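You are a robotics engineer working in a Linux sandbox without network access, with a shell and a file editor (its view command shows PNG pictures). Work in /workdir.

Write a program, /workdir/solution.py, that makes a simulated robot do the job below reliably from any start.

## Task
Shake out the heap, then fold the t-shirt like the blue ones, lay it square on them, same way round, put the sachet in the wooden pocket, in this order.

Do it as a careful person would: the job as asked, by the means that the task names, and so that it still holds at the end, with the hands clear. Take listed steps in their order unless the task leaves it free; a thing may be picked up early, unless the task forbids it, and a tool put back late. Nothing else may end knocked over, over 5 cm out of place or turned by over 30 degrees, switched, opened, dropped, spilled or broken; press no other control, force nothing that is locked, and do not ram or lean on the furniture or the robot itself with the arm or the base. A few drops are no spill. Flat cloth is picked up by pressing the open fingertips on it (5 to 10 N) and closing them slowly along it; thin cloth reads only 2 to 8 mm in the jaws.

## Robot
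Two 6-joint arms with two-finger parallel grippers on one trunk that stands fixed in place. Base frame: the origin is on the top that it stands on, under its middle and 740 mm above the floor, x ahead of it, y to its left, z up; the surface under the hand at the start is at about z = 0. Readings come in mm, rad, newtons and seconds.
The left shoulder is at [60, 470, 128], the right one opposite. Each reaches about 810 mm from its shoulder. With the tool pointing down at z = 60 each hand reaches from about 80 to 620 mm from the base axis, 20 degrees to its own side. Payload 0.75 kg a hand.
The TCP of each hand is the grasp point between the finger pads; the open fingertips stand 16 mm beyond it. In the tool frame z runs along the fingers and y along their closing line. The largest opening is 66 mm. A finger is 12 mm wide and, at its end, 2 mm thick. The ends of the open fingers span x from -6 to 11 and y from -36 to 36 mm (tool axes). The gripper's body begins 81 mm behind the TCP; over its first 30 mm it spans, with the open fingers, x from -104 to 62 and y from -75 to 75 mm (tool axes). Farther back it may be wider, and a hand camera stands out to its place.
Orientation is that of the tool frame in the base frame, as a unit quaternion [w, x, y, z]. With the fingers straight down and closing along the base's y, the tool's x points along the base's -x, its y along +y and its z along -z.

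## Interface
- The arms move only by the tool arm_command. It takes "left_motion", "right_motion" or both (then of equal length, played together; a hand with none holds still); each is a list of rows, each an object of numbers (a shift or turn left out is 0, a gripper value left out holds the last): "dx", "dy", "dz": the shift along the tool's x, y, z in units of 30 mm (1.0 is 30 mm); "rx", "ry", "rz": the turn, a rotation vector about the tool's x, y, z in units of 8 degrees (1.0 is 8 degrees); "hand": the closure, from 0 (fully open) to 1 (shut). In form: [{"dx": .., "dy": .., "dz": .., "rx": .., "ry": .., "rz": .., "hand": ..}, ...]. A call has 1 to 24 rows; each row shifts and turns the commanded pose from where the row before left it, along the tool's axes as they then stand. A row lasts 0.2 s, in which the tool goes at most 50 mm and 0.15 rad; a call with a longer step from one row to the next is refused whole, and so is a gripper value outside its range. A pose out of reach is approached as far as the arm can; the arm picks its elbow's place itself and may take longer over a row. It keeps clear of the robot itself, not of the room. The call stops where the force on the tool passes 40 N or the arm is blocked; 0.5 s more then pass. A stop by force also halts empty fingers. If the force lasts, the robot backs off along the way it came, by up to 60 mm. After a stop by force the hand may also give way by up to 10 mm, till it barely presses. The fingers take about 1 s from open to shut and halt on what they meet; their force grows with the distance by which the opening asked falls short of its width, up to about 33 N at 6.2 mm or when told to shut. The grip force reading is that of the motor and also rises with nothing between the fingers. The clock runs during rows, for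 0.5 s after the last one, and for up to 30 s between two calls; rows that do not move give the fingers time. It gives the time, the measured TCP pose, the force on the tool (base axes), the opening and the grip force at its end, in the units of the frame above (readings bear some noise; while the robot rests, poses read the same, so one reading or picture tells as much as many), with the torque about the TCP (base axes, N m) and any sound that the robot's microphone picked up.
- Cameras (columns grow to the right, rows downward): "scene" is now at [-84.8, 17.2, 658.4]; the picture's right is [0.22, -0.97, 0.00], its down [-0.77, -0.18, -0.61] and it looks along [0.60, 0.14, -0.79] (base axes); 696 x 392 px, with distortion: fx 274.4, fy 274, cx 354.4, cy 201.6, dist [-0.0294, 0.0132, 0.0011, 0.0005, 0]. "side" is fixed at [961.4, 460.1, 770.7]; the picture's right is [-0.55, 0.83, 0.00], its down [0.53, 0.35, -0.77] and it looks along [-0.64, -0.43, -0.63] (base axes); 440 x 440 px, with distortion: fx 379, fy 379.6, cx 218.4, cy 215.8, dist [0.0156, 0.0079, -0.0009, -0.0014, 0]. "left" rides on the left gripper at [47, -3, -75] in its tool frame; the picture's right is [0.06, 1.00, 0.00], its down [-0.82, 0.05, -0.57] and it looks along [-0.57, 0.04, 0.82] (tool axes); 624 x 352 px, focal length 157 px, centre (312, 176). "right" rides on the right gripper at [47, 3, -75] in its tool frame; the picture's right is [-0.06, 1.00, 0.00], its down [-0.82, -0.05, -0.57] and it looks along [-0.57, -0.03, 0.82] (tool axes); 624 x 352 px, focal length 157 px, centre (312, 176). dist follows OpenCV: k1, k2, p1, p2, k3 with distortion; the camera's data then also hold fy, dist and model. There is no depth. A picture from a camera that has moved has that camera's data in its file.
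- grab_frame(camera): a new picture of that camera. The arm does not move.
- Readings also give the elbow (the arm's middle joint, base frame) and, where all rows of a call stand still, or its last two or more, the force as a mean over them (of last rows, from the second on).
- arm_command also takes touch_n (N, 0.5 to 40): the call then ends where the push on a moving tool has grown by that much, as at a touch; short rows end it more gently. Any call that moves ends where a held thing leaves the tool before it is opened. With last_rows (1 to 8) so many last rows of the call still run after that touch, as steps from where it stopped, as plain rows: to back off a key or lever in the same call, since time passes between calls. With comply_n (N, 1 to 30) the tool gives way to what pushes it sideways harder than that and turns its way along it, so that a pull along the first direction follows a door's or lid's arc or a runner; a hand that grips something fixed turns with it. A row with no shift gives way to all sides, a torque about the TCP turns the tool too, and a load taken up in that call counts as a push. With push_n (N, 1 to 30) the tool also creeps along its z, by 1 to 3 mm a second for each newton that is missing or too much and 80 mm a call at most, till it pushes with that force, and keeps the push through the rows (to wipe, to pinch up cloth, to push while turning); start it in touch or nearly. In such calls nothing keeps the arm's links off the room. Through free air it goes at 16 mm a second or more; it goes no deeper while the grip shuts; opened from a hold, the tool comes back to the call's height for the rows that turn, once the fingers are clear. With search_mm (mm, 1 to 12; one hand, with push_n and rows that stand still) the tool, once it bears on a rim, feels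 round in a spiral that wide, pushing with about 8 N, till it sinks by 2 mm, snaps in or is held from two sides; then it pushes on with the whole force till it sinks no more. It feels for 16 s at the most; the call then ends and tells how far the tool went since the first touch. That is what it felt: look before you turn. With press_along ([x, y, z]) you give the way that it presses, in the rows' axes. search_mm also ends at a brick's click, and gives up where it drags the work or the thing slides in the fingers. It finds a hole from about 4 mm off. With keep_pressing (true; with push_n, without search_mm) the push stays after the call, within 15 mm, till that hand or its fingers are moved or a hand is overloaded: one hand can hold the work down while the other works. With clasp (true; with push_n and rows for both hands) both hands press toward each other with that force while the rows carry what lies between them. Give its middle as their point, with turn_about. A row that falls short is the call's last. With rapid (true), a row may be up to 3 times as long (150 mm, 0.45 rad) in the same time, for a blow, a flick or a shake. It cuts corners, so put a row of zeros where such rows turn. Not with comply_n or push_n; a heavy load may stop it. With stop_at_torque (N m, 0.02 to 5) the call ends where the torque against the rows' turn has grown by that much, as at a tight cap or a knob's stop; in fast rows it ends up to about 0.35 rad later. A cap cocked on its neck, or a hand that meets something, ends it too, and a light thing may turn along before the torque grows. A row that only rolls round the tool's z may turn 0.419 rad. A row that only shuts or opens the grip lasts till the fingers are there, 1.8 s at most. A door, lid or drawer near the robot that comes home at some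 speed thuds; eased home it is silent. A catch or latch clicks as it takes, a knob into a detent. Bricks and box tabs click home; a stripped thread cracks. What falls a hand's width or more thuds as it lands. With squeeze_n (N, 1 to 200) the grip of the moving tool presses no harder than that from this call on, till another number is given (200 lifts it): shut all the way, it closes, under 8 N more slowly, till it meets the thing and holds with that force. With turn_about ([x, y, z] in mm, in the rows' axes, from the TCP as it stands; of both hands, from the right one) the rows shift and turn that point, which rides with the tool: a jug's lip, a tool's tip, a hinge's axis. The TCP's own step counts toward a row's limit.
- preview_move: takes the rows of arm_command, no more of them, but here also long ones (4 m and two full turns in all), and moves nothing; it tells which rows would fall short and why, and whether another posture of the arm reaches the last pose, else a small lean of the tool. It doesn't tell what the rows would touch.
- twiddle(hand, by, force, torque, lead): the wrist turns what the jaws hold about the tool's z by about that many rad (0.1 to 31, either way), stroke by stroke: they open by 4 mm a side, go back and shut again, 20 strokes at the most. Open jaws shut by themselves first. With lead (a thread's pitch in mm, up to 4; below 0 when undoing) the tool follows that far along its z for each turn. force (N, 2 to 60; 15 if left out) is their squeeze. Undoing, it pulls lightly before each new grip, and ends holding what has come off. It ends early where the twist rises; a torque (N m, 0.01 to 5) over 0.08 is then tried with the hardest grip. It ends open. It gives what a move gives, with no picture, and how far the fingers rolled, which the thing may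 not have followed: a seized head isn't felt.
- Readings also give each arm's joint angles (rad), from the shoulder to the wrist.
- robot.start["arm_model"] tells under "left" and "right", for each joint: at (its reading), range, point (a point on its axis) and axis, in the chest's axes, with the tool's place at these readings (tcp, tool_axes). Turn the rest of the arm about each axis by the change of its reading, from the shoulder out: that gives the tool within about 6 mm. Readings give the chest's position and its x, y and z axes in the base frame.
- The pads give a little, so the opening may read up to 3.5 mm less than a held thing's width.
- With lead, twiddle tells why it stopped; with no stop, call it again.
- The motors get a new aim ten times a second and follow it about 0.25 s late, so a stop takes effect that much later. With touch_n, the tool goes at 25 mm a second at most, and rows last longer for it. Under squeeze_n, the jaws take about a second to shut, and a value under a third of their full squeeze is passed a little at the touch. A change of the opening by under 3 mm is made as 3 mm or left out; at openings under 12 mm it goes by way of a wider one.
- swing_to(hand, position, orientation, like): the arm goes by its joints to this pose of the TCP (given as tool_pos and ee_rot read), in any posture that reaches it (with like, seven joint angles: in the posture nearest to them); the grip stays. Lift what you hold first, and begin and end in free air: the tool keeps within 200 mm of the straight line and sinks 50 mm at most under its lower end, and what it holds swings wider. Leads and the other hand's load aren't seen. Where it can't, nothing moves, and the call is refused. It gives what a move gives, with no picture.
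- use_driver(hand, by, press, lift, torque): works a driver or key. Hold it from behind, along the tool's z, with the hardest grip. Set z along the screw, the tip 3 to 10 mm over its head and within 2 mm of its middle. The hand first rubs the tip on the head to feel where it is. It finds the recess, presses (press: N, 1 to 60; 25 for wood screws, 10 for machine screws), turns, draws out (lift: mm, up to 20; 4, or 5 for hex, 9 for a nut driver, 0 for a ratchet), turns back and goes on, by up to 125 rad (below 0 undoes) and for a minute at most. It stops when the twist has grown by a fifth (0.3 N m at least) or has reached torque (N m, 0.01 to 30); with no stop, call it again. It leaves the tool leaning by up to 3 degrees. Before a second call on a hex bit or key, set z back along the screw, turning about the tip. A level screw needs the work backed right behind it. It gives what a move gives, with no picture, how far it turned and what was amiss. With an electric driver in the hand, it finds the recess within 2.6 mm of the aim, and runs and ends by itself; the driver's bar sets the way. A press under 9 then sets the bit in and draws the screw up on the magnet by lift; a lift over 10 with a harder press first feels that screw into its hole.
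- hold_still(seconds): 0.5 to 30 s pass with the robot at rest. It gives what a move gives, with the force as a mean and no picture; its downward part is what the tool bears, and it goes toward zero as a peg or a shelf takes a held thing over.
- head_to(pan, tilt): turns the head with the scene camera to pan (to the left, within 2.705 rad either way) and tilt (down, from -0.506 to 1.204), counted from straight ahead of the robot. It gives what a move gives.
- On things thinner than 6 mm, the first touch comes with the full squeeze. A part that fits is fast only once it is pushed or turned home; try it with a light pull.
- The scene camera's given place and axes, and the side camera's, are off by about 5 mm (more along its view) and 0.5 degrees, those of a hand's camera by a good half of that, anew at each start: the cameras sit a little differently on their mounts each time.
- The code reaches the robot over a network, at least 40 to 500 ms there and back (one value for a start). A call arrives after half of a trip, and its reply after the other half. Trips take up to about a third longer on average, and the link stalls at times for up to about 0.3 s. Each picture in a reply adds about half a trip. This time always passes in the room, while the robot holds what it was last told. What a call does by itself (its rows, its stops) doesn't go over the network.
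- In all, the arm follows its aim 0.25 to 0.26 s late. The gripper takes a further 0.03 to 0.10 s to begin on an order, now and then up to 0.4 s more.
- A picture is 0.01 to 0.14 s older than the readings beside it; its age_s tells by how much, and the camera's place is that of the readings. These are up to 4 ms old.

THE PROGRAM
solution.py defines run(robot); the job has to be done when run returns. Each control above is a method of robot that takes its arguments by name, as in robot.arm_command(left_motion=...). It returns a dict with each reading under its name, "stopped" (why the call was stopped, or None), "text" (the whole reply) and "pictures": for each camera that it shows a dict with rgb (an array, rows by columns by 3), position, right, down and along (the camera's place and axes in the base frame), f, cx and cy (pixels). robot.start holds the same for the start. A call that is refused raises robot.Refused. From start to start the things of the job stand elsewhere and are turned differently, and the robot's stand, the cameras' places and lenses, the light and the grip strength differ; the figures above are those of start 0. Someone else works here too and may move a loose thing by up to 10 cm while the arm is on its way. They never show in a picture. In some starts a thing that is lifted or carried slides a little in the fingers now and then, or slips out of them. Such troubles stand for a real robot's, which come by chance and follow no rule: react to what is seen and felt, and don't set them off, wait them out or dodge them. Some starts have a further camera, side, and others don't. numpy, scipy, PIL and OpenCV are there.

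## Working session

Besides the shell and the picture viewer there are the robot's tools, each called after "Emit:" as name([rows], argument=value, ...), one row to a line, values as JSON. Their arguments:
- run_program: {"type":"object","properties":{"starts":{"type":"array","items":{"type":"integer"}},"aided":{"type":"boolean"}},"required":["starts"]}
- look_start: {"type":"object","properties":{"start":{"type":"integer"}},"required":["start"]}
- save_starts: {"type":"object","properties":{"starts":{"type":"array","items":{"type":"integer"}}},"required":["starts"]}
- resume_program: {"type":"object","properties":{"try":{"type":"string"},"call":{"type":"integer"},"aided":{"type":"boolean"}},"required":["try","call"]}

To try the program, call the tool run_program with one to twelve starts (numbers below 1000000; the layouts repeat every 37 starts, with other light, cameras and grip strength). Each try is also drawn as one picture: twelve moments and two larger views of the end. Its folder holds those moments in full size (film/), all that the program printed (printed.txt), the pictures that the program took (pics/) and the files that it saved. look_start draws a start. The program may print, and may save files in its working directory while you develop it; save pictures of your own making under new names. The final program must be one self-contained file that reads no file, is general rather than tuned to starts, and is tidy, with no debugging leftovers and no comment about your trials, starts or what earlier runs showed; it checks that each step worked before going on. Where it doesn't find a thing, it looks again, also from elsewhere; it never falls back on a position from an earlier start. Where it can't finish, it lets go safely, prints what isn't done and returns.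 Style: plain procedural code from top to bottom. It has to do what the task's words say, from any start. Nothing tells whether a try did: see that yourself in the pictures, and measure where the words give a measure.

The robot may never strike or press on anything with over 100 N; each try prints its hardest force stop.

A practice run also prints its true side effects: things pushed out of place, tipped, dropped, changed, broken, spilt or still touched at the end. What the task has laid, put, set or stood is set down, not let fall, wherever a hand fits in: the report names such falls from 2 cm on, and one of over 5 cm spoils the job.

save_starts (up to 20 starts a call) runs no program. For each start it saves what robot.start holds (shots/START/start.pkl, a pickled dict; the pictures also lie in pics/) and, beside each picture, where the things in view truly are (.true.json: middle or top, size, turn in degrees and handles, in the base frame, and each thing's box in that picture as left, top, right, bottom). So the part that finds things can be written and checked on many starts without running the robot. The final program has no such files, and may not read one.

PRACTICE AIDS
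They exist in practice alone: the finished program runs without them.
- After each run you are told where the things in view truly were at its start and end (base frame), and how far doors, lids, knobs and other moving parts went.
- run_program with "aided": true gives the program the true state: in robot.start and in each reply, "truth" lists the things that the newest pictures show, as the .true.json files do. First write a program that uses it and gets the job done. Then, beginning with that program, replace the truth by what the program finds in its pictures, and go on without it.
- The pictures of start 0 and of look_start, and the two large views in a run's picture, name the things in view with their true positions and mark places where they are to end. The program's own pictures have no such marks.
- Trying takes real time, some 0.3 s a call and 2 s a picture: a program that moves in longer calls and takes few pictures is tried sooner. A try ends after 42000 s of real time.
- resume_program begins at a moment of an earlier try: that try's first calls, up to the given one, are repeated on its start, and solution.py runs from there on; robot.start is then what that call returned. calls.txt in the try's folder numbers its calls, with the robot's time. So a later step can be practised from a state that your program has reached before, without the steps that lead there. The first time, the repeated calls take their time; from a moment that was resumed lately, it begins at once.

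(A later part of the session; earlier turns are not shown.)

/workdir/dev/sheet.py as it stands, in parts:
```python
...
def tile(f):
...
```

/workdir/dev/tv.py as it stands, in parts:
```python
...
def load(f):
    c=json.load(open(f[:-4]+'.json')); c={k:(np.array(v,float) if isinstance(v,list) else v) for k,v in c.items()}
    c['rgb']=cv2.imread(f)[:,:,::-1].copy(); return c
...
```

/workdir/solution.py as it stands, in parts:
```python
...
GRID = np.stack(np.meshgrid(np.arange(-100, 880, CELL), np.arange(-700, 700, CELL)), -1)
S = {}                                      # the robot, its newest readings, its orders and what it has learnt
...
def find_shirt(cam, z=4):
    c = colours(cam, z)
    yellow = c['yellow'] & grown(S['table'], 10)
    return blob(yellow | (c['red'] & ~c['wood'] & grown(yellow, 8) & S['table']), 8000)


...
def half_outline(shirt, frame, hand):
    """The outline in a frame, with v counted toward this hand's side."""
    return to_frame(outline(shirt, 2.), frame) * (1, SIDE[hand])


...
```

View /workdir/view/m.png

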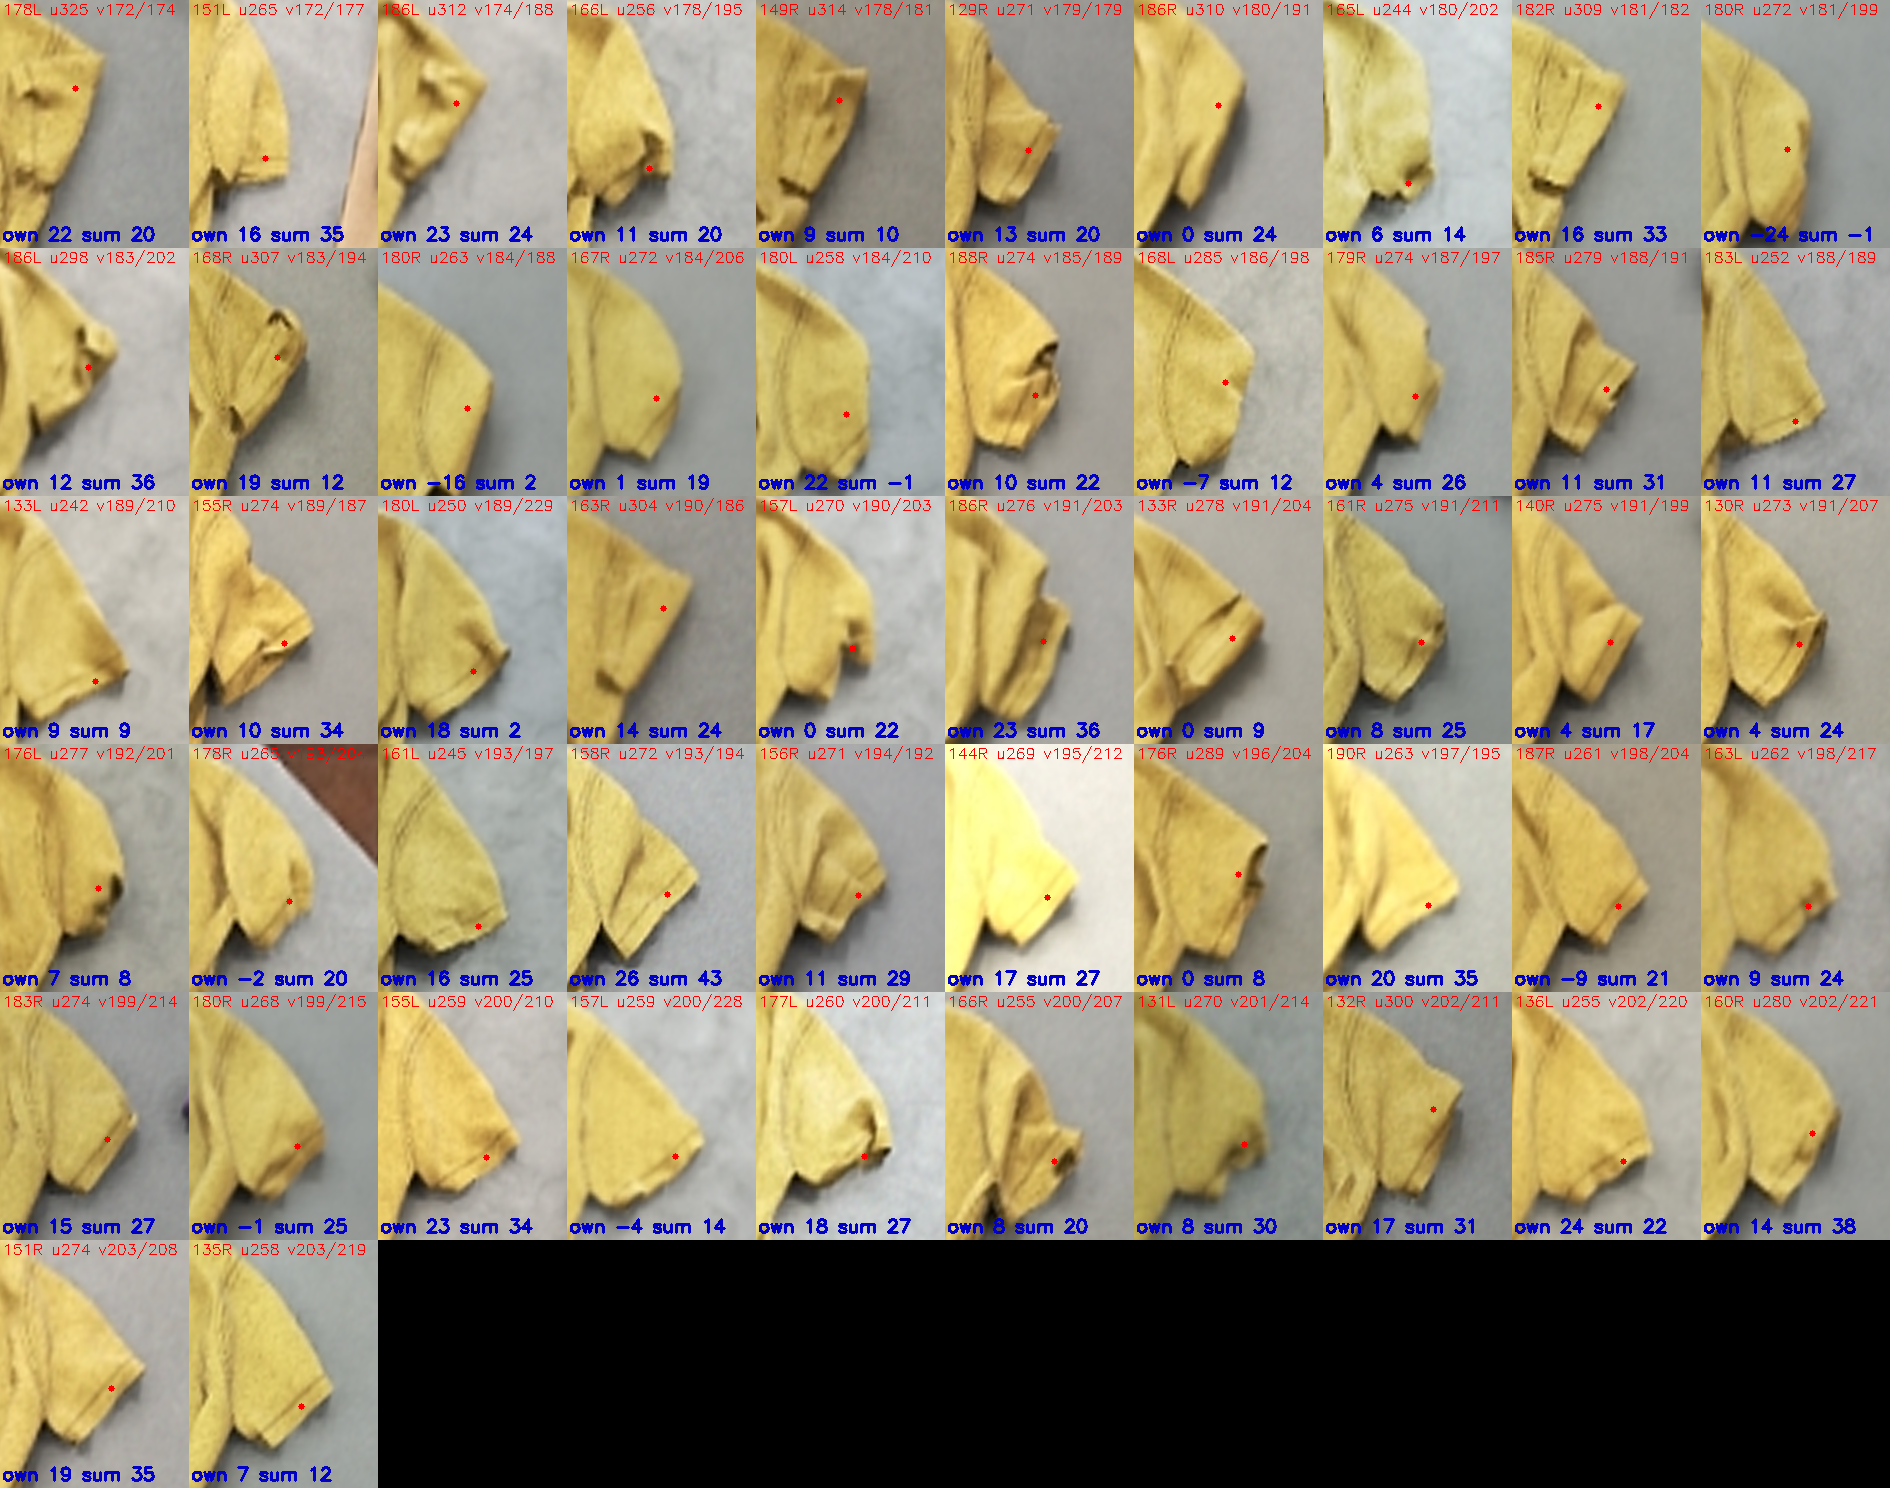

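```bash
cd /workdir/runs; cat > ../dev/att5.py <<'E'
import sys,pickle,numpy as np,cv2,os; sys.path.insert(0,'/workdir/dev'); sys.path.insert(0,'/workdir')
from tv import load
import solution as m
A=[a for a in pickle.load(open('/tmp/att.pkl','rb')) if a['w2'][:,1].min()>50 and a['w2'][:,1].sum()<195]
if not os.path.exists('/tmp/edges.pkl'):
    m.S['table']=np.ones(m.GRID.shape[:2],bool)&(m.GRID[...,0]<700); E=[]
    for a in A:
        t,fn,fr=a['waist']; sh=m.find_shirt(load(fn)); E.append([m.half_outline(sh,fr,h) for h in m.HANDS])
    pickle.dump(E,open('/tmp/edges.pkl','wb'))
E=pickle.load(open('/tmp/edges.pkl','rb'))
Y=np.array([a['w2'][:,5:8].mean(1)-a['lines'][1] for a in A]); U=np.array([[c[0] for c in a['cuff']] for a in A]); V=np.array([[c[1] for c in a['cuff']] for a in A])
def feat(e,d):
    s=e[(e[:,0]>200)&(e[:,0]<380)]; return np.ptp(s[s[:,1]>s[:,1].max()-d,0])
for d in(8,12,16,20):
    B=np.array([[feat(e,d) for e in ee] for ee in E]); n=U<300
    print('d',d,'pct',np.percentile(B[n],[10,50,75,90,100]).round())
    for b0 in np.percentile(B[n],[0,40,60,75]):
        x=np.maximum(B-b0,0)*n; dv=np.maximum(205-V,0)*n; t=~n*1.
        rows=np.concatenate([np.c_[np.tile(np.eye(2)[k],(len(A),1)),x[:,k],x[:,1-k],dv[:,k],dv[:,1-k],t[:,k],t[:,1-k]] for k in(0,1)]); y=Y.T.ravel()
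        b=np.linalg.lstsq(rows,y,rcond=None)[0]; r=(y-rows@b).reshape(2,-1)
        print('   b0 %.0f'%b0,b.round(2),'res own %.1f sum %.1f diff %.1f'%(r.std(),r.sum(0).std(),(r[0]-r[1]).std()))
print('raw',(Y-Y.mean(0)).std().round(1),Y.sum(1).std().round(1),(Y[:,0]-Y[:,1]).std().round(1))
B=np.array([[feat(e,12) for e in ee] for ee in E])
for b,i,k in sorted([(B[i,k],i,k) for i in range(len(A)) for k in(0,1)])[::-1][:32]: print(A[i]['run'][-3:],'LR'[k],'blunt %.0f u %.0f v %.0f own %.0f other %.0f'%(b,U[i,k],V[i,k],Y[i,k],Y[i,1-k]))
E
python3 ../dev/att5.py
```

```text
d 8 pct [ 28.  32.  37.  53. 104.]
   b0 25 [18.23 11.85 -0.08 -0.05 -0.26  0.08  4.75 -8.72] res own 7.9 sum 7.6 diff 13.8
   b0 31 [17.61 11.35 -0.06 -0.08 -0.28  0.1   5.17 -8.62] res own 7.9 sum 7.6 diff 13.8
   b0 34 [17.38 11.23 -0.04 -0.11 -0.3   0.13  5.27 -8.6 ] res own 7.9 sum 7.6 diff 13.8
   b0 37 [17.28 11.18 -0.03 -0.13 -0.31  0.13  5.26 -8.55] res own 7.9 sum 7.6 diff 13.8
d 12 pct [ 37.  43.  48.  64. 114.]
   b0 32 [18.79 12.37 -0.09 -0.05 -0.23  0.09  4.39 -8.73] res own 7.8 sum 7.5 diff 13.8
   b0 41 [17.65 11.29 -0.08 -0.07 -0.24  0.11  5.15 -8.44] res own 7.9 sum 7.5 diff 13.8
   b0 44 [17.45 11.17 -0.07 -0.08 -0.26  0.12  5.31 -8.47] res own 7.9 sum 7.6 diff 13.8
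   b0 48 [17.3  11.11 -0.05 -0.11 -0.29  0.13  5.41 -8.49] res own 7.9 sum 7.6 diff 13.8
d 16 pct [ 45.  51.  60.  77. 125.]
   b0 40 [18.98 12.5  -0.12 -0.04 -0.18  0.09  3.95 -8.44] res own 7.8 sum 7.4 diff 13.7
   b0 50 [17.72 11.28 -0.12 -0.04 -0.19  0.1   4.92 -8.23] res own 7.8 sum 7.4 diff 13.8
   b0 54 [17.48 11.06 -0.12 -0.05 -0.2   0.1   5.15 -8.19] res own 7.8 sum 7.5 diff 13.8
   b0 60 [17.35 10.94 -0.12 -0.06 -0.22  0.09  5.26 -8.24] res own 7.8 sum 7.5 diff 13.8
d 20 pct [ 53.  60.  69.  88. 132.]
   b0 47 [19.   12.65 -0.1  -0.04 -0.19  0.11  4.01 -8.63] res own 7.8 sum 7.5 diff 13.8
   b0 58 [17.67 11.35 -0.1  -0.05 -0.19  0.12  4.96 -8.29] res own 7.8 sum 7.5 diff 13.8
   b0 62 [17.44 11.12 -0.1  -0.06 -0.2   0.12  5.16 -8.25] res own 7.8 sum 7.5 diff 13.8
   b0 69 [17.3  10.97 -0.09 -0.07 -0.23  0.11  5.28 -8.3 ] res own 7.9 sum 7.6 diff 13.8
raw 8.7 8.8 15.0
180 L blunt 114 u 259 v 185 own 23 other -24
180 R blunt 96 u 273 v 181 own -24 other 23
151 L blunt 90 u 265 v 173 own 17 other 19
188 R blunt 85 u 275 v 185 own 10 other 12
165 L blunt 85 u 244 v 181 own 7 other 8
167 R blunt 83 u 272 v 184 own 2 other 18
176 L blunt 79 u 277 v 192 own 8 other 1
131 L blunt 71 u 271 v 202 own 9 other 22
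166 L blunt 71 u 256 v 178 own 12 other 9
157 L blunt 70 u 270 v 190 own 1 other 22
163 L blunt 69 u 262 v 199 own 10 other 15
168 L blunt 68 u 286 v 186 own -7 other 20
178 R blunt 64 u 266 v 193 own -3 other 23
176 R blunt 64 u 289 v 197 own 1 other 8
186 R blunt 62 u 310 v 180 own 0 other 24
180 R blunt 59 u 263 v 184 own -16 other 19
161 L blunt 58 u 245 v 194 own 17 other 9
178 L blunt 57 u 325 v 172 own 23 other -3
188 L blunt 56 u 248 v 205 own 12 other 10
177 L blunt 56 u 260 v 200 own 18 other 9
161 R blunt 55 u 276 v 192 own 9 other 17
160 R blunt 54 u 280 v 203 own 15 other 23
186 R blunt 54 u 276 v 191 own 24 other 12
186 R blunt 54 u 271 v 210 own 18 other 4
165 R blunt 54 u 274 v 209 own 8 other 7
136 L blunt 53 u 256 v 202 own 24 other -2
168 R blunt 53 u 307 v 183 own 20 other -7
183 R blunt 53 u 275 v 199 own 15 other 12
149 R blunt 52 u 315 v 179 own 10 other 0
157 R blunt 51 u 273 v 210 own 22 other 1
179 R blunt 51 u 274 v 187 own 4 other 22
180 R blunt 51 u 269 v 200 own -1 other 27
```

```bash
cd /workdir; md5sum solution.py; wc -l src/*.py; cat build.sh; ls dev runs | head -150
```

```text
f67dbc3767fd583e5cdea2985b70d401  solution.py
  355 src/a_head.py
  474 src/b_vision.py
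  796 src/c_steps.py
   14 src/x_exp.py
   29 src/x_short.py
   68 src/z_dev.py
    2 src/z_var.py
 1738 total
#!/bin/bash
# build.sh dev|final [extra files]
cd /workdir/src
if [ "$1" = final ]; then cat a_head.py b_vision.py c_steps.py | grep -v '  #dev$' > /workdir/solution.py
else shift; cat a_head.py b_vision.py c_steps.py z_dev.py z_var.py "$@" > /workdir/solution.py; fi
python3 -m py_compile /workdir/solution.py && wc -l /workdir/solution.py && date
dev:
all.py
att.py
att2.py
att3.py
att4.py
att5.py
base2.py
base3.py
base4.py
chk2.py
chkp.py
cm.py
col.py
crop.py
cz.py
dry.py
dry2.py
dry3.py
dry4.py
dry5.py
dry6.py
dry7.py
dryx.py
e1.py
e2.py
e3.py
eb.py
ed.py
edit27.py
ex.py
exp1.py
expo.py
fake.py
fin.py
fin2.py
fin3.py
fin4.py
fpin.py
fstat.py
h13.py
hang.py
hang2.py
hc.py
hg.py
hp.py
job3.py
job4.py
job_s.py
layouts.py
lays.py
lays2.py
lib.py
mk.sh
mkexp.py
mont.py
offs.py
overview.py
own.py
packs.py
pin.py
pk.py
plc.py
prof.py
ps.py
pst.py
pst2.py
pst3.py
reg.npy
reg.py
reg2.py
rs.py
run007.py
runner.py
s182.py
seq.py
sh.py
sheet.py
slv.py
sm.py
so.py
sq.py
sst.py
st2.py
strips.py
sw.py
t1.py
t10.py
t2.py
t3.py
t4.py
t5.py
t6.py
t7.py
t8.py
t9.py
task.py
task2.py
task3.py
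task4.py
tc.py
tops.py
tv.py
vision.py
vision2.py
wd.py
wstat.py
zoom.py

runs:
004_start4
005_start17
006_start15
006_start17
006_start32
006_start4
007_start15
007_start17
007_start20
007_start21
007_start26
007_start27
007_start30
007_start32
007_start4
007_start5
007_start6
007_start9
008_start9
009_start6
010_start15
010_start17
010_start20
010_start21
010_start26
010_start27
010_start30
010_start32
010_start4
010_start5
010_start6
010_start9
011_start26
011_start32
011_start35
011_start5
012_start17
012_start20
012_start21
012_start27
```

```bash
cd /workdir; cat src/a_head.py; cat src/b_vision.py
```

```text
"""Shake out a t-shirt, fold it, lay it on its pile and put the sachet in the wooden pocket.

Both hands spread the heap, take the shirt by its hem, shake it and lay it out front down. They fold in its sides and
carry the shoulders over the hem. Only one arm reaches the pile, so the board under it is slid nearer while both hands
lift the folded shirt onto the pile, and is then slid back. The sachet comes last.

Lengths are in mm and headings in degrees. A frame is (x, y, heading) on the table; in it, u runs along the heading
and v to its left. A hand's place is that of its fingertips. A step that fails raises RuntimeError with the reason.
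"""
import re
from contextlib import suppress

import cv2
import numpy as np
from numpy.linalg import norm
from scipy import ndimage, optimize
from scipy.spatial.transform import Rotation

HANDS = ('left', 'right')
SIDE = {'left': 1, 'right': -1}
SHOULDER = {'left': np.array([60., 470., 128.]), 'right': np.array([60., -470., 128.])}
UPPER_ARM, FOREARM, WRIST_TO_TIP, TCP_TO_TIP = 305.9, 300., 216., 16.
FULL_OPENING = 66.
FAST = 95.                                  # mm a row, in free air
SHORTFALL = r'(left|right) hand out of reach.*?\(row (\d+).*?short by ([\d.]+) mm and ([\d.]+) rad'

SHIRT_WIDTH = 316.
PILE = np.array([229., 189.])
PILE_TOP = 50.
BOARD = np.array([340., 230.])
BOARD_TOP, POCKET_FLOOR = 6., 8.
BOARD_MIDDLE, PILE_MIDDLE = 129., 177.      # how far these lie beyond the middle of the pocket

HEM_GRIP = 17., 21., 72.                    # grips on corners: how far in from the end and the side, and how slanting
SHOULDER_GRIP = 31., 19., 40.
FOLD_BITE, FOLD_SPAN = 31., 60.             # grips on the last fold: how far in from it, and how far off the middle
FOLD_TILTS = 14, 38                         # the hands lean apart there to clear each other
WAIST_LINE, CUFF_LINE = 83., 67.            # how far off the middle the sides are folded
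LANDING = np.array([-17., 5.])              # where the shoulders are set down, from the middle of the hem
PEEL_HEIGHT = 110.                          # how high they are carried
STRETCH = 6.                                # how far each hand draws outward to keep the cloth between them taut
CUFF = np.array([281., 232.])               # where a cuff is on the flat shirt, from the middle of the hem

CELL = 2.                                   # the grid on which the table is seen from above
ORIGIN = np.array([-100., -700.])
GRID = np.stack(np.meshgrid(np.arange(-100, 880, CELL), np.arange(-700, 700, CELL)), -1)

S = {}                                      # the robot, its newest readings, its orders and what it has learnt


# Geometry

def vec(*values):
    return np.array(values, float)


def unit(v):
    return v / max(norm(v), 1e-9)


def perp(v):
    return vec(-v[1], v[0])


def along(degrees):
    return vec(np.cos(np.radians(degrees)), np.sin(np.radians(degrees)))


def heading(v):
    return float(np.degrees(np.arctan2(v[1], v[0])))


def on_level(xy, z):
    xy = np.asarray(xy, float)[..., :2]
    return np.concatenate([xy, np.full(xy.shape[:-1] + (1,), float(z))], -1)


def place(points, frame):
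    """Points given in a frame, on the table."""
    points = np.asarray(points, float)
    return frame[:2] + points[..., :1] * along(frame[2]) + points[..., 1:2] * perp(along(frame[2]))


def to_frame(points, frame):
    return (points[..., :2] - frame[:2]) @ np.column_stack([along(frame[2]), perp(along(frame[2]))])


def spot(frame, hand, u, v):
    """The point u along a frame and v out to this hand's side of it."""
    return place((u, v * SIDE[hand]), frame)


def outward(frame, hand):
    return perp(along(frame[2])) * SIDE[hand]


def rotation(vector):
    return Rotation.from_rotvec(vector).as_matrix()


def turn_from(a, b):
    return Rotation.from_matrix(a.T @ b).as_rotvec()


def blend(a, b, share):
    return a @ rotation(share * turn_from(a, b))


def tipped(R, toward, degrees):
    """The orientation R with its fingers swung toward a heading."""
    return rotation(on_level(perp(along(toward)), 0) * -np.radians(degrees)) @ R


def facing(head, tilt=0.):
    """A hand whose fingers close across that heading and lean that far toward it."""
    return tipped(np.column_stack([on_level(-along(head), 0), on_level(perp(along(head)), 0), (0, 0, -1)]), head, tilt)


# What the arms reach

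def bearing(hand, p):
    return heading(p[:2] - SHOULDER[hand][:2])


def distance(hand, p):
    return norm(p[..., :2] - SHOULDER[hand][:2], axis=-1)


def joints(hand, p, R):
    """The joint angles with the elbow up, or None if the arm is too short."""
    wrist = p - WRIST_TO_TIP * R[:, 2] - SHOULDER[hand]
    bend = (wrist @ wrist - UPPER_ARM ** 2 - FOREARM ** 2) / (2 * UPPER_ARM * FOREARM)
    if abs(bend) > 1:
        return None
    pan, elbow = np.arctan2(wrist[1], wrist[0]), np.arccos(bend)
    lean = np.arctan2(norm(wrist[:2]), wrist[2]) - np.arctan2(FOREARM * np.sin(elbow), UPPER_ARM + FOREARM * bend)
    M = (rotation((0, 0, pan)) @ rotation((0, lean + elbow, 0))).T @ R
    return vec(pan, lean - 0.197, elbow + 0.197, np.arctan2(M[1, 2], M[0, 2]), np.arccos(np.clip(M[2, 2], -1, 1)),
               np.arctan2(M[2, 1], -M[2, 0]))


def reaches(hand, p, R):
    q = joints(hand, p, R)
    return q is not None and (q[1:] > (-1.7, 0.72, -2.8, 0.15, -2.95)).all() \
        and (q[1:] < (1.17, 2.9, 2.8, 2.12, 2.95)).all()


def leaning(hand, points, head, wish=0, pitch=(0, 0), most=56):
    """A hand with that heading, tilted as nearly as wished as lets it reach all the points."""
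    for tilt in sorted(range(0, most + 1, 2), key=lambda tilt: max(tilt - wish, 3 * (wish - tilt))):
        R = tipped(facing(head, tilt), *pitch)
        if all(reaches(hand, p, R) for p in points):
            break
    else: log('   no reach', hand, np.round(points))  #dev
    return R


def laying(hand, frame, yaw, tilt, pitch):
    """A hand that holds a near corner of cloth which lies along the frame."""
    return tipped(facing(frame[2] - (90 + yaw) * SIDE[hand], tilt), frame[2] - yaw * SIDE[hand], pitch)


def point(xy, z, R, closed=None, pace=None):
    """A waypoint; without a closure the fingers stay as they are."""
    return on_level(xy, z), R, closed, pace


def way(hand, xy, z, R, closed=None, pace=None):
    """A waypoint, tilted away from the shoulder or even drawn toward it if the arm needs that."""
    outwards = bearing(hand, xy)
    poses = ((on_level(xy[:2] - nearer * along(outwards), z), tipped(R, outwards, tilt))
             for nearer in range(0, 60, 6) for tilt in range(0, 80, 2))
    return *next((pose for pose in poses if reaches(hand, *pose)), (on_level(xy, z), R)), closed, pace


def aloft(hand, xy, z, tilt):
    """A waypoint with the hand pointing away from its shoulder."""
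    return point(xy, z, leaning(hand, [on_level(xy, z)], bearing(hand, xy), tilt, most=88))


def raised(hand, z, pace=None):
    p, R = S['aim'][hand]
    return way(hand, p, max(p[2], z), R, None, pace)


def parked(hand, x=200, y=420):
    return point((x, y * SIDE[hand]), 265, facing(-25 * SIDE[hand], 20), None, FAST)


# Moving

def measured(hand):
    w, x, y, z = S['reading'][hand + '_ee_rot']
    R = Rotation.from_quat([x, y, z, w]).as_matrix()
    return S['reading'][hand + '_tool_pos'] + TCP_TO_TIP * R[:, 2], R


def aim(hand):
    return S['aim'][hand][0]


def lag(hand):
    """Where the soft arm has got to, less where it was sent."""
    return measured(hand)[0] - aim(hand)


def force(hand):
    return vec(*S['reading'][hand + '_force'])


def opening(hand):
    return S['reading'][hand + '_gripper_width']


def holds(hand):
    return S['closed'][hand] == 1 and opening(hand) > 0.35


def closure(mm):
    return float(np.clip(1 - mm / FULL_OPENING, 0, 1))


def rows_for(hand, path):
    """The rows that lead a hand through a list of (place, orientation, closure), and whether they are rapid."""
    rows, rapid = [], False
    for p, R, closed in path:
        p0, R0 = S['aim'][hand]
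        shift, turn = R0.T @ (p - p0 - TCP_TO_TIP * (R - R0)[:, 2]), turn_from(R0, R)
        rapid = rapid or norm(shift) > 49.5 or norm(turn) > 0.148
        values = *shift / 30, *np.degrees(turn) / 8, closed
        rows.append(dict(zip(('dx', 'dy', 'dz', 'rx', 'ry', 'rz', 'hand'), map(float, values))))
        S['aim'][hand], S['closed'][hand] = (p, R), closed
    return rows, rapid


def play(paths, **options):
    """Play the hands' paths together; gives the reason if they were cut short. A row may fall a little short."""
    count, done = max(map(len, paths.values())), 0
    paths = {hand: (path + path[-1:] * count)[:count] for hand, path in paths.items()}
    while done < count:
        call = dict(options)
        for hand, path in paths.items():
            call[hand + '_motion'], rapid = rows_for(hand, path[done:done + 24])
            if rapid:
                call['rapid'] = True
            if S['told'][hand] != S['squeeze']:
                call['squeeze_n'] = S['told'][hand] = S['squeeze']
        S['reading'] = S['robot'].arm_command(**call)
        stopped, text = S['reading']['stopped'], S['reading']['text']
        if not stopped and 'out of reach' not in text:
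            done += 24
            continue
        log('   STOPPED', S['reading']['time_s'], stopped, [l for l in text.splitlines() if 'out of reach' in l])  #dev
        S['aim'].update({hand: measured(hand) for hand in paths})
        S['adrift'].update(paths)
        short = {hand: vec(*map(float, figures)) for hand, *figures in re.findall(SHORTFALL, text)}
        if stopped or not short:
            return stopped or 'a place is out of reach'
        done += int(min(row for row, _, _ in short.values()))
        for hand, path in paths.items():
            (p, R, _), (q, Q), (_, mm, angle) = path[done - 1], measured(hand), short.get(hand, (0, 0, 0))
            S['aim'][hand] = p + mm * unit(q - p), R @ rotation(angle * unit(turn_from(R, Q)))
        if any(mm > 15 or angle > 0.15 for _, mm, angle in short.values()):
            return 'a place is out of reach'
    return None


def wrist_turn(hand, a, b):
    """The turn from waypoint a to b, the long way round where the short one passes the wrist's stop."""
    turn, qa, qb = turn_from(a[1], b[1]), joints(hand, *a[:2]), joints(hand, *b[:2])
    if qa is not None and qb is not None and abs(turn[2]) > 1 and abs(qb[5] - qa[5] - turn[2]) > 4:
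        return turn * (1 - 2 * np.pi / norm(turn))
    return turn


def route(ways, pace=45., spin=0.14):
    """Cut equally long lists of waypoints into rows, so that the hands pass them together."""
    now = {hand: (*S['aim'][hand], S['closed'][hand]) for hand in ways}
    paths = {hand: [] for hand in ways}
    for leg in zip(*ways.values()):
        step = min(goal[3] or pace for goal in leg)
        goals = {hand: (p, R, now[hand][2] if closed is None else closed) for hand, (p, R, closed, _) in zip(ways, leg)}
        [log('   unreachable?', h, np.round(g[0]), joints(h, *g[:2])) for h, g in goals.items() if not reaches(h, *g[:2])]  #dev
        turns = {hand: wrist_turn(hand, now[hand], goals[hand]) for hand in ways}
        count = int(np.ceil(max(1, *(norm(goals[hand][0] - now[hand][0]) / step for hand in ways),
                                *(norm(turn) / spin / max(1, step / 50) for turn in turns.values()))))
        for hand, (p, _, closed) in goals.items():
            p0, R0, _ = now[hand]
            paths[hand] += [(p0 + (p - p0) * k, R0 @ rotation(turns[hand] * k), closed)
                            for k in np.arange(1, count + 1) / count]
        now = goals
    return paths


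def insist(trouble):
    if trouble:
        raise RuntimeError(trouble)


def go(ways, pace=45., spin=0.14):
    insist(play(route(ways, pace, spin)))


def carry(ways, pace=45.):
    """Move hands that hold something, and check that they still do."""
    go(ways, pace)
    insist(not all(map(holds, ways)) and 'a hand lost what it held')


def set_fingers(hands, closed, rows=1):
    play({hand: [(*S['aim'][hand], k) for k in np.linspace(S['closed'][hand], closed, rows + 1)[1:]] for hand in hands})


def park(hands, *where):
    """Take open hands up and out of the picture."""
    for _ in range(3):
        if not play(route({hand: [raised(hand, 150, FAST), parked(hand, *where)] for hand in hands})):
            return


def reset_aims():
    """Rows count from the last order, which a stop leaves uncertain; a swing of the parked hand makes it known."""
    robot = S['robot']
    for hand in [hand for hand in S['adrift'] if aim(hand)[2] > 200]:
        p, R = parked(hand)[:2]
        with suppress(robot.Refused):
            S['reading'] = robot.swing_to(hand=hand, position=(p - TCP_TO_TIP * R[:, 2]).tolist(),
                                          orientation=np.roll(Rotation.from_matrix(R).as_quat(), 1).tolist(),
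                                          like=list(map(float, robot.start[hand + '_joint angles'])))
            S['aim'][hand] = measured(hand) if S['reading']['stopped'] else (p, R)
            log('   reset', hand, np.round(lag(hand)), S['reading'][hand + '_joint angles'])  #dev
        S['adrift'].remove(hand)


def let_go(hands, width=24, sweep=None):
    """Open the fingers, draw them out of the cloth by sweep, and park."""
    first, ways = {}, {}
    for hand in hands:
        (p, R), wide = S['aim'][hand], closure(max(width, opening(hand)))
        first[hand] = [(p, R, closure(max(14, opening(hand) + 8)) if sweep else wide)]
        q = p[:2] + (sweep[hand] if sweep else 0)
        ways[hand] = [way(hand, q, p[2] + 8, R, wide, 14), way(hand, q, p[2] + 45, R, None, 30),
                      way(hand, q - 25 * along(bearing(hand, q)), max(125, p[2] + 60), R, None, FAST), parked(hand)]
    if play({hand: first[hand] + rest for hand, rest in route(ways).items()}):
        park(hands)


def shake(times):
    paths = {}
    for hand in HANDS:
        p, R = S['aim'][hand]
        paths[hand] = ([(p - (0, 0, 80), R, 1.)] * 2 + [(p, R, 1.)] * 2) * times
    insist(play(paths))


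# Pictures, seen from above

def picture(camera):
    return S['robot'].grab_frame(camera=camera)['pictures'][camera]


def project(cam, points):
    d = points - cam['position']
    depth = d @ cam['along']
    x, y = d @ cam['right'] / depth, d @ cam['down'] / depth
    k1, k2, p1, p2, k3 = cam.get('dist', [0] * 5)
    r2 = x * x + y * y
    gain = 1 + r2 * (k1 + r2 * (k2 + r2 * k3))
    u = cam['cx'] + cam['f'] * (x * gain + 2 * p1 * x * y + p2 * (r2 + 2 * x * x))
    v = cam['cy'] + cam.get('fy', cam['f']) * (y * gain + p1 * (r2 + 2 * y * y) + 2 * p2 * x * y)
    return np.where((depth > 0.3 * norm(d, axis=-1))[..., None], np.stack([u, v], -1), -9).astype(np.float32)


def plan_view(cam, z):
    rgb = cv2.GaussianBlur(cam['rgb'].astype(np.float32), (0, 0), 0.6)
    return cv2.remap(rgb, project(cam, on_level(GRID, z)), None, cv2.INTER_LINEAR)


def table_grey(cam):
    """The colour that this picture gives the grey table: the commonest one that is neither yellow nor in glare."""
< truncated lines 381-516 >
...'] & grown(main, 260), 15000)
    if pile is not None:
        main |= grown(pile, 110) & solid_part(top, 10) & (GRID[..., 0] < GRID[main][:, 0].max())
    hull = cv2.convexHull(cells(GRID[main]).round().astype(np.int32))
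    return cv2.fillConvexPoly(np.zeros(main.shape, np.uint8), hull, 1) > 0


def find_board(cam, near=None, top='blue'):
    """The board's frame: the middle of its pocket and the heading from there to the pile, whose top has that colour."""
    c = colours(cam, 4)
    wood = c['wood'] & c['seen'] & grown(S['table'], 6)
    if near is None:
        pile = blob(c[top] & grown(S['table'], 60), 15000)
        wood = None if pile is None else blob(wood & around(GRID[pile].mean(0), 300), 3500, 5)
        if wood is None:
            return None
        pocket = GRID[np.unravel_index(clearance(wood).argmin(), wood.shape)]
        near = vec(*pocket, heading(GRID[pile].mean(0) - pocket))
    else:
        wood = blob(wood & around(place((70, 0), near), 290), 3000, 5)
        if wood is None:
            return None
    edge = free_edge(wood, solid_part(c['blue'] | c['yellow'] | c['purple'], 5) | ~c['seen'])
    edge = edge[sample(grown(solid_part(c['grey'], 3), 10), edge) > 0.5]
    if len(edge) < 40:
        return None
    solid = prism([(BOARD_MIDDLE + s * BOARD[0] / 2, BOARD[1] / 2) for s in (-1, 1)], 0, BOARD_TOP)
    board, error = fit_solid(cam, edge, 4, solid, [near + (0, 0, turn) for turn in (-15, 0, 15)], 2.)
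    return board if error < 3 and abs(board[2] - near[2]) < 40 else None


def match_board(cam, near, side):
    """The frame close to near in which the board's edges, at the pocket and on one side, part wood from table."""
    rgb = cv2.GaussianBlur(cam['rgb'].astype(np.float32), (0, 0), 1.)
    warmth = np.log((rgb[..., 0] + 6) / (rgb[..., 2] + 6))
    seen = cv2.erode((cam['rgb'].max(-1) > 0).astype(np.uint8), np.ones((7, 7)))
    end = [(BOARD_MIDDLE - BOARD[0] / 2, s * v, -1, 0) for s in (-1, 1) for v in range(72, 112, 4)]
    flank = [(u, side * BOARD[1] / 2, 0, side) for u in range(-36, 64, 5)]
    marks, normals = np.hsplit(np.array(end + flank, float), 2)
    level = np.where(((to_frame(cam['position'], near) - marks) * normals).sum(1) > 0, 1., BOARD_TOP)
    shifts = np.stack(np.meshgrid(*[np.arange(-30, 31, 1.5)] * 2), -1).reshape(-1, 2)
    best = (-np.inf,)
    for turn in np.arange(-7.5, 8, 1.5):
        step, visible = 0, 1
        for depth in (-4.5, -1.5, 1.5, 4.5):
            points = shifts[:, None] + place(marks + depth * normals, near + (0, 0, turn))
            pixels = project(cam, np.dstack([points, np.broadcast_to(level, points.shape[:2])]))
            step = step - np.sign(depth) * cv2.remap(warmth, pixels, None, cv2.INTER_LINEAR) / 2
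            visible = visible * cv2.remap(seen, pixels, None, cv2.INTER_NEAREST)
        votes = np.tanh(step / 0.35) * visible
        score = votes.sum(1) - 0.002 * (shifts ** 2).sum(1) - 0.02 * turn ** 2
        i = score.argmax()
        if score[i] > best[0]:
            best = score[i], near + (*shifts[i], turn), min(votes[i, :len(end)].sum(), votes[i, len(end):].sum())
    return best[1] if best[2] > 3.5 else None


def find_pile(cam, board):
    """The pile's frame: its middle and the heading from its collars to its far end."""
    usual = vec(*place((PILE_MIDDLE, -2), board), board[2])
    c = colours(cam, 42)
    blue = blob(c['blue'] & around(usual, 230), 25000)
    if blue is None:
        return None
    solid = prism([(110, 78), (100, 89), (-88, 90), (-112, 48)], 40, 43)
    pile, error = fit_solid(cam, free_edge(blue, ~c['seen']), 42, solid, [usual])
    return pile if error < 4 and norm(pile[:2] - usual[:2]) > 20 else usual


def find_sachet(cam, room):
    c = colours(cam, 11)
    patch = blob(c['purple'] & c['seen'] & room, 700, 9)
    edge = [] if patch is None else free_edge(patch, ~c['seen'], 3)
    if len(edge) < 25:
        return None
    guesses = [vec(*GRID[patch].mean(0), turn) for turn in (0, 45, 90, 135)]
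    sachet, error = fit_solid(cam, edge, 11, prism([(-31, 20), (31, 20)], 4, 19), guesses)
    return sachet if error < 4 else None


# Finding and measuring the shirt

def find_shirt(cam, z=4):
    c = colours(cam, z)
    yellow = c['yellow'] & grown(S['table'], 10)
    return blob(yellow | (c['red'] & ~c['wood'] & grown(yellow, 8) & S['table']), 8000)


def shows_print(cam, shirt):
    """Whether a patch of the shirt is redder than the rest, which neither shade nor sheen makes it."""
    redness = np.log(plan_view(cam, 4) + 1) @ (1, -1.35, 0.35)
    return solid_part((redness > np.median(redness[shirt]) + 0.19) & ~grown(~shirt, 8), 8).any()


def roughness(cam, pile):
    """How steeply the shading of the shirt on the pile changes, in percent a mm; its print hardly shows in red."""
    slope = ndimage.gaussian_gradient_magnitude(np.log(plan_view(cam, PILE_TOP + 16)[..., 0] + 8), 2.5) * 100 / CELL
    chest = (np.abs(to_frame(GRID, pile) - (30, 0)) < (65, 58)).all(-1)
    return np.sqrt(np.mean(slope[chest] ** 2))


def cloth_on_pile(cam):
    """The middle of what lies of the shirt on the pile, or None."""
    top = (np.abs(to_frame(GRID, S['board']) - (PILE_MIDDLE, 0)) < PILE / 2 - 20).all(-1)
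    cloth = blob(colours(cam, PILE_TOP + 10)['yellow'] & top, 1500)
    return None if cloth is None else GRID[cloth].mean(0)


def find_laid_shirt(cam, pile):
    """The shirt on the pile, without the wood before it and to its right, which glare may turn pale yellow."""
    shirt, wood = find_shirt(cam, PILE_TOP + 13), (to_frame(GRID, pile) < -PILE / 2).any(-1)
    return None if shirt is None else blob(shirt & ~(wood & colours(cam, PILE_TOP + 13)['pale']), 8000)


def far_ends(cam, shirt):
    """The two ends of the heap, the left one first; lengths along the line of sight are partly its height."""
    edge = outline(shirt, 4.)
    sight = unit(edge.mean(0) - cam['position'][:2])
    d = edge[:, None] - edge
    length = np.hypot(0.8 * d @ sight, d @ perp(sight)) * (d[..., 1] > 0.7 * np.abs(d[..., 0]))
    return edge[list(np.unravel_index(length.argmax(), length.shape))]


def corners(edge, arm=11):
    back, ahead = np.roll(edge, arm, 0) - edge, np.roll(edge, -arm, 0) - edge
    angle = np.degrees(np.arctan2(ahead[:, 0] * back[:, 1] - ahead[:, 1] * back[:, 0], (ahead * back).sum(1))) % 360
    return np.flatnonzero((angle == ndimage.minimum_filter1d(angle, arm, mode='wrap')) & (angle < 140))


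def new_ends(shirt, held):
    """The point of the outline farthest from where the shirt was last held, and the end opposite it; left one first."""
    edge = outline(shirt, 4.)
    away = norm(edge[:, None] - held, axis=-1)
    tip = away.sum(1).argmax()
    near = edge[away[:, away[tip].argmax()] < away[:, away[tip].argmax()].min() + 45]
    ends = np.array([edge[tip], near[norm(near - edge[tip], axis=1).argmax()]])
    return ends[np.argsort(-ends[:, 1])]


def sleeve_ends(shirt, hem):
    """The ends of the sleeves of a shirt that lies open; left one first."""
    edge = outline(shirt, 4.)
    across = edge @ (hem[1] - hem[0])
    ends = edge[[across.argmin(), across.argmax()]]
    return ends[np.argsort(-ends[:, 1])]


def find_hem(shirt, shunned=()):
    """The misfit and the two corners of what looks most like the hem; the shirt lies left of the way between them."""
    edge = outline(shirt)
    found = [i for i in corners(edge) if all(norm(edge[i] - p) > 90 for p in shunned)]
    best, steps = (np.inf, None), np.arange(5, 45)
    for i in found:
        for j in found:
            width, count = norm(edge[j] - edge[i]), (j - i) % len(edge)
            if not 215 < width < 350 or 3 * count > 1.45 * width:
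                continue
            across = unit(edge[j] - edge[i])
            bow = np.abs((np.roll(edge, -i, 0)[:count] - edge[i]) @ perp(across)).mean()
            lean = sum(np.abs((edge[(k + sign * steps) % len(edge)] - edge[k]) @ across).mean()
                       for k, sign in ((i, -1), (j, 1)))
            misfit = abs(width - SHIRT_WIDTH + 4) / 20 + bow / 5 + lean / 16
            if misfit < best[0]:
                best = misfit, edge[[i, j]]
    return best


def half_outline(shirt, frame, hand):
    """The outline in a frame, with v counted toward this hand's side."""
    return to_frame(outline(shirt, 2.), frame) * (1, SIDE[hand])


def reach_at(edge, u):
    """How far out such an outline goes at u."""
    return edge[np.abs(edge[:, 0] - u) < 5, 1].max(initial=0)


def side_line(edge, first, last):
    """Offset and slope of the outer edge between two values of u."""
    us = np.arange(first, last, 8.)
    vs = np.array([reach_at(edge, u) for u in us])
    return optimize.least_squares(lambda line: line[0] + line[1] * us - vs, [np.median(vs), 0], loss='soft_l1',
                                  f_scale=2., x_scale=[1, 0.01]).x


def centred(shirt, frame, first, last):
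    """The frame moved onto the line midway between the shirt's sides, and the width there."""
    left, right = (side_line(half_outline(shirt, frame, hand), first, last) for hand in HANDS)
    offset, slope = (left - right) / 2
    width = (left + right) @ (1, (first + last) / 2)
    return vec(*place((0, offset), frame), frame[2] + np.degrees(np.arctan(slope))), width


def ends_at(shirt, frame, v, within):
    """Where the shirt begins and ends along the frame, in a band about v."""
    inside = to_frame(GRID[shirt], frame)
    us = inside[np.abs(inside[:, 1] - v) < within, 0]
    insist(len(us) == 0 and 'the t-shirt has left its place')
    return us.min(), us.max()


def flat_frame(shirt, hem, least_reach):
    """The frame at the middle of the hem if the shirt lies flat and straight with its sleeves out, else None."""
    frame = vec(*hem.mean(0), heading(perp(hem[1] - hem[0])))
    for _ in range(2):
        frame, width = centred(shirt, frame, 25, 215)
    body = [(u, v) for u in range(15, 400, 6) for v in range(-140, 141, 7) if u < 400 - 0.4 * max(abs(v) - 55, 0)]
    covered = sample(shirt, place(body, frame)).mean()
    sleeves = min(half_outline(shirt, frame, hand)[:, 1].max() for hand in HANDS)
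    log('   frame', np.round(frame, 1), 'width', round(width), 'cover', round(float(covered), 3), 'sleeves', round(sleeves))  #dev
    in_reach = frame[0] > 70 and abs(frame[2]) < 20 and all(distance(hand, spot(frame, hand, 410, 65)) < 735
                                                            for hand in HANDS)
    log('   reach', [round(distance(hand, spot(frame, hand, 410, 65))) for hand in HANDS])  #dev
    return frame if covered > 0.93 and 285 < width < 335 and sleeves > least_reach and in_reach else None


def folded_frame(shirt, near):
    """The frame at the middle of the folded shirt, headed about as near is, and half the shirt's length and width."""
    frame, width = centred(shirt, vec(*GRID[shirt].mean(0), near[2]), -70, 90)
    first, last = ends_at(shirt, frame, 0, 70)
    return vec(*place(((first + last) / 2, 0), frame), frame[2]), vec(last - first, width) / 2


def off_pile(cam, pile):
    """How far the folded shirt lies ahead of and left of the pile; its fold is shorter while the fingers hold it."""
    shirt = find_laid_shirt(cam, pile)
    insist(shirt is None and 'the t-shirt has left its place')
    return np.clip(to_frame(folded_frame(shirt, pile)[0], pile) + (8, 0), -45, 45)


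def edge_along(c, p, out, span):
    """How far from p the yellow ends on the line along out, or None."""
    steps = np.arange(-span, span, 1.)
    line = p + steps[:, None] * out
    yellow, seen = (np.mean([sample(c[name], line + k * perp(out)) for k in (-4, 0, 4)], 0)
                    for name in ('yellow', 'seen'))
    score = np.cumsum((yellow - 0.5) * seen)
    i = score.argmax()
    return steps[i] if score[i] > 1.5 and score[i] - score[-1] > 1.5 else None


def doubt(name, p):
    """A hand's camera misses a thing at p. That fails the step, unless a new look has just put it at p once more."""
    seen_twice = any(norm(p[:2] - q) < 12 for q in S['doubts'])
    S['doubts'].append(p[:2])
    insist(not seen_twice and f'the {name} is not where it was seen')


def reliance(cam, surface):
    """The part of a shift on which to rely: a camera low over bulky cloth misjudges how far off its edges are."""
    sight = unit(cam['along'][:2])
    return np.eye(2) - np.outer(sight, sight) * np.clip((74 + 8 * surface - cam['position'][2]) / 35, 0, 1)


def match_shirt(hand, c, shirt, target, tolerance):
    """How far from where it is expected this hand's camera sees the part of the shirt around target."""
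    def window(image, middle, size):
        i, j = cells(middle).round().astype(int)
        return np.pad(image.astype(np.float32), size)[j:j + 2 * size + 1, i:i + 2 * size + 1]

    def squares(size):
        k = (np.arange(-size, size + 1, dtype=np.float32) * CELL) ** 2
        return k[:, None] + k

    size, leeway, expected = 55, 14, target + S['offset'][hand]
    weight = window(c['seen'], expected, size) * np.exp(-squares(size) / 5000)
    yellow = window(c['yellow'], expected, size)
    miss = cv2.matchTemplate(window(shirt, target, size + leeway), weight * (1 - 2 * yellow), cv2.TM_CCORR)
    miss += (weight * yellow).sum()
    row, column = np.unravel_index((miss + 0.12 * squares(leeway)).argmin(), miss.shape)
    log('   match', hand, S['offset'][hand] - vec(column - leeway, row - leeway) * CELL, 'miss', round(float(miss[row, column] / weight.sum()), 3))  #dev
    if miss[row, column] > tolerance * weight.sum():
        doubt('t-shirt', target)
        return vec(0, 0)
    return vec(leeway - column, leeway - row) * CELL


def usual_offset(hands=HANDS):
    """How far these hands have on average found things from where the scene camera puts them."""
    return np.mean([np.mean(S['offsets'][hand] or [vec(0, 0)], 0) for hand in hands], 0)


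# Looking for things

def search(name, find):
    """The scene picture and what find makes of it; the head and the empty arms move until it shows the thing."""
    reset_aims()
    for view, arms in (((0, 1.0), None), ((0.4, 0.9), None), ((-0.4, 0.9), None), ((0, 0.85), (330, 560)),
                       ((0.4, 1.1), None), ((-0.4, 1.1), (260, 300))):
        if arms:
            park(HANDS, *arms)
        if view != S['view']:
            S['view'], S['reading'] = view, S['robot'].head_to(pan=view[0], tilt=view[1])
        cam = picture('scene')
        found = find(cam)
        if found is not None:
            return cam, found
        log('   not found', name, view)  #dev
    raise RuntimeError(f'the {name} is not to be seen')


def look_at_shirt():
    return search('t-shirt', find_shirt)[1]


def look_at_board():
    def find(cam):
        boards = (find_board(cam, near, top) for near, top in ((S['board'], 'blue'), (None, 'blue'), (None, 'yellow')))
        return next((board for board in boards if board is not None), None)

    S['board'] = search('board', find)[1]
    return S['board']
```

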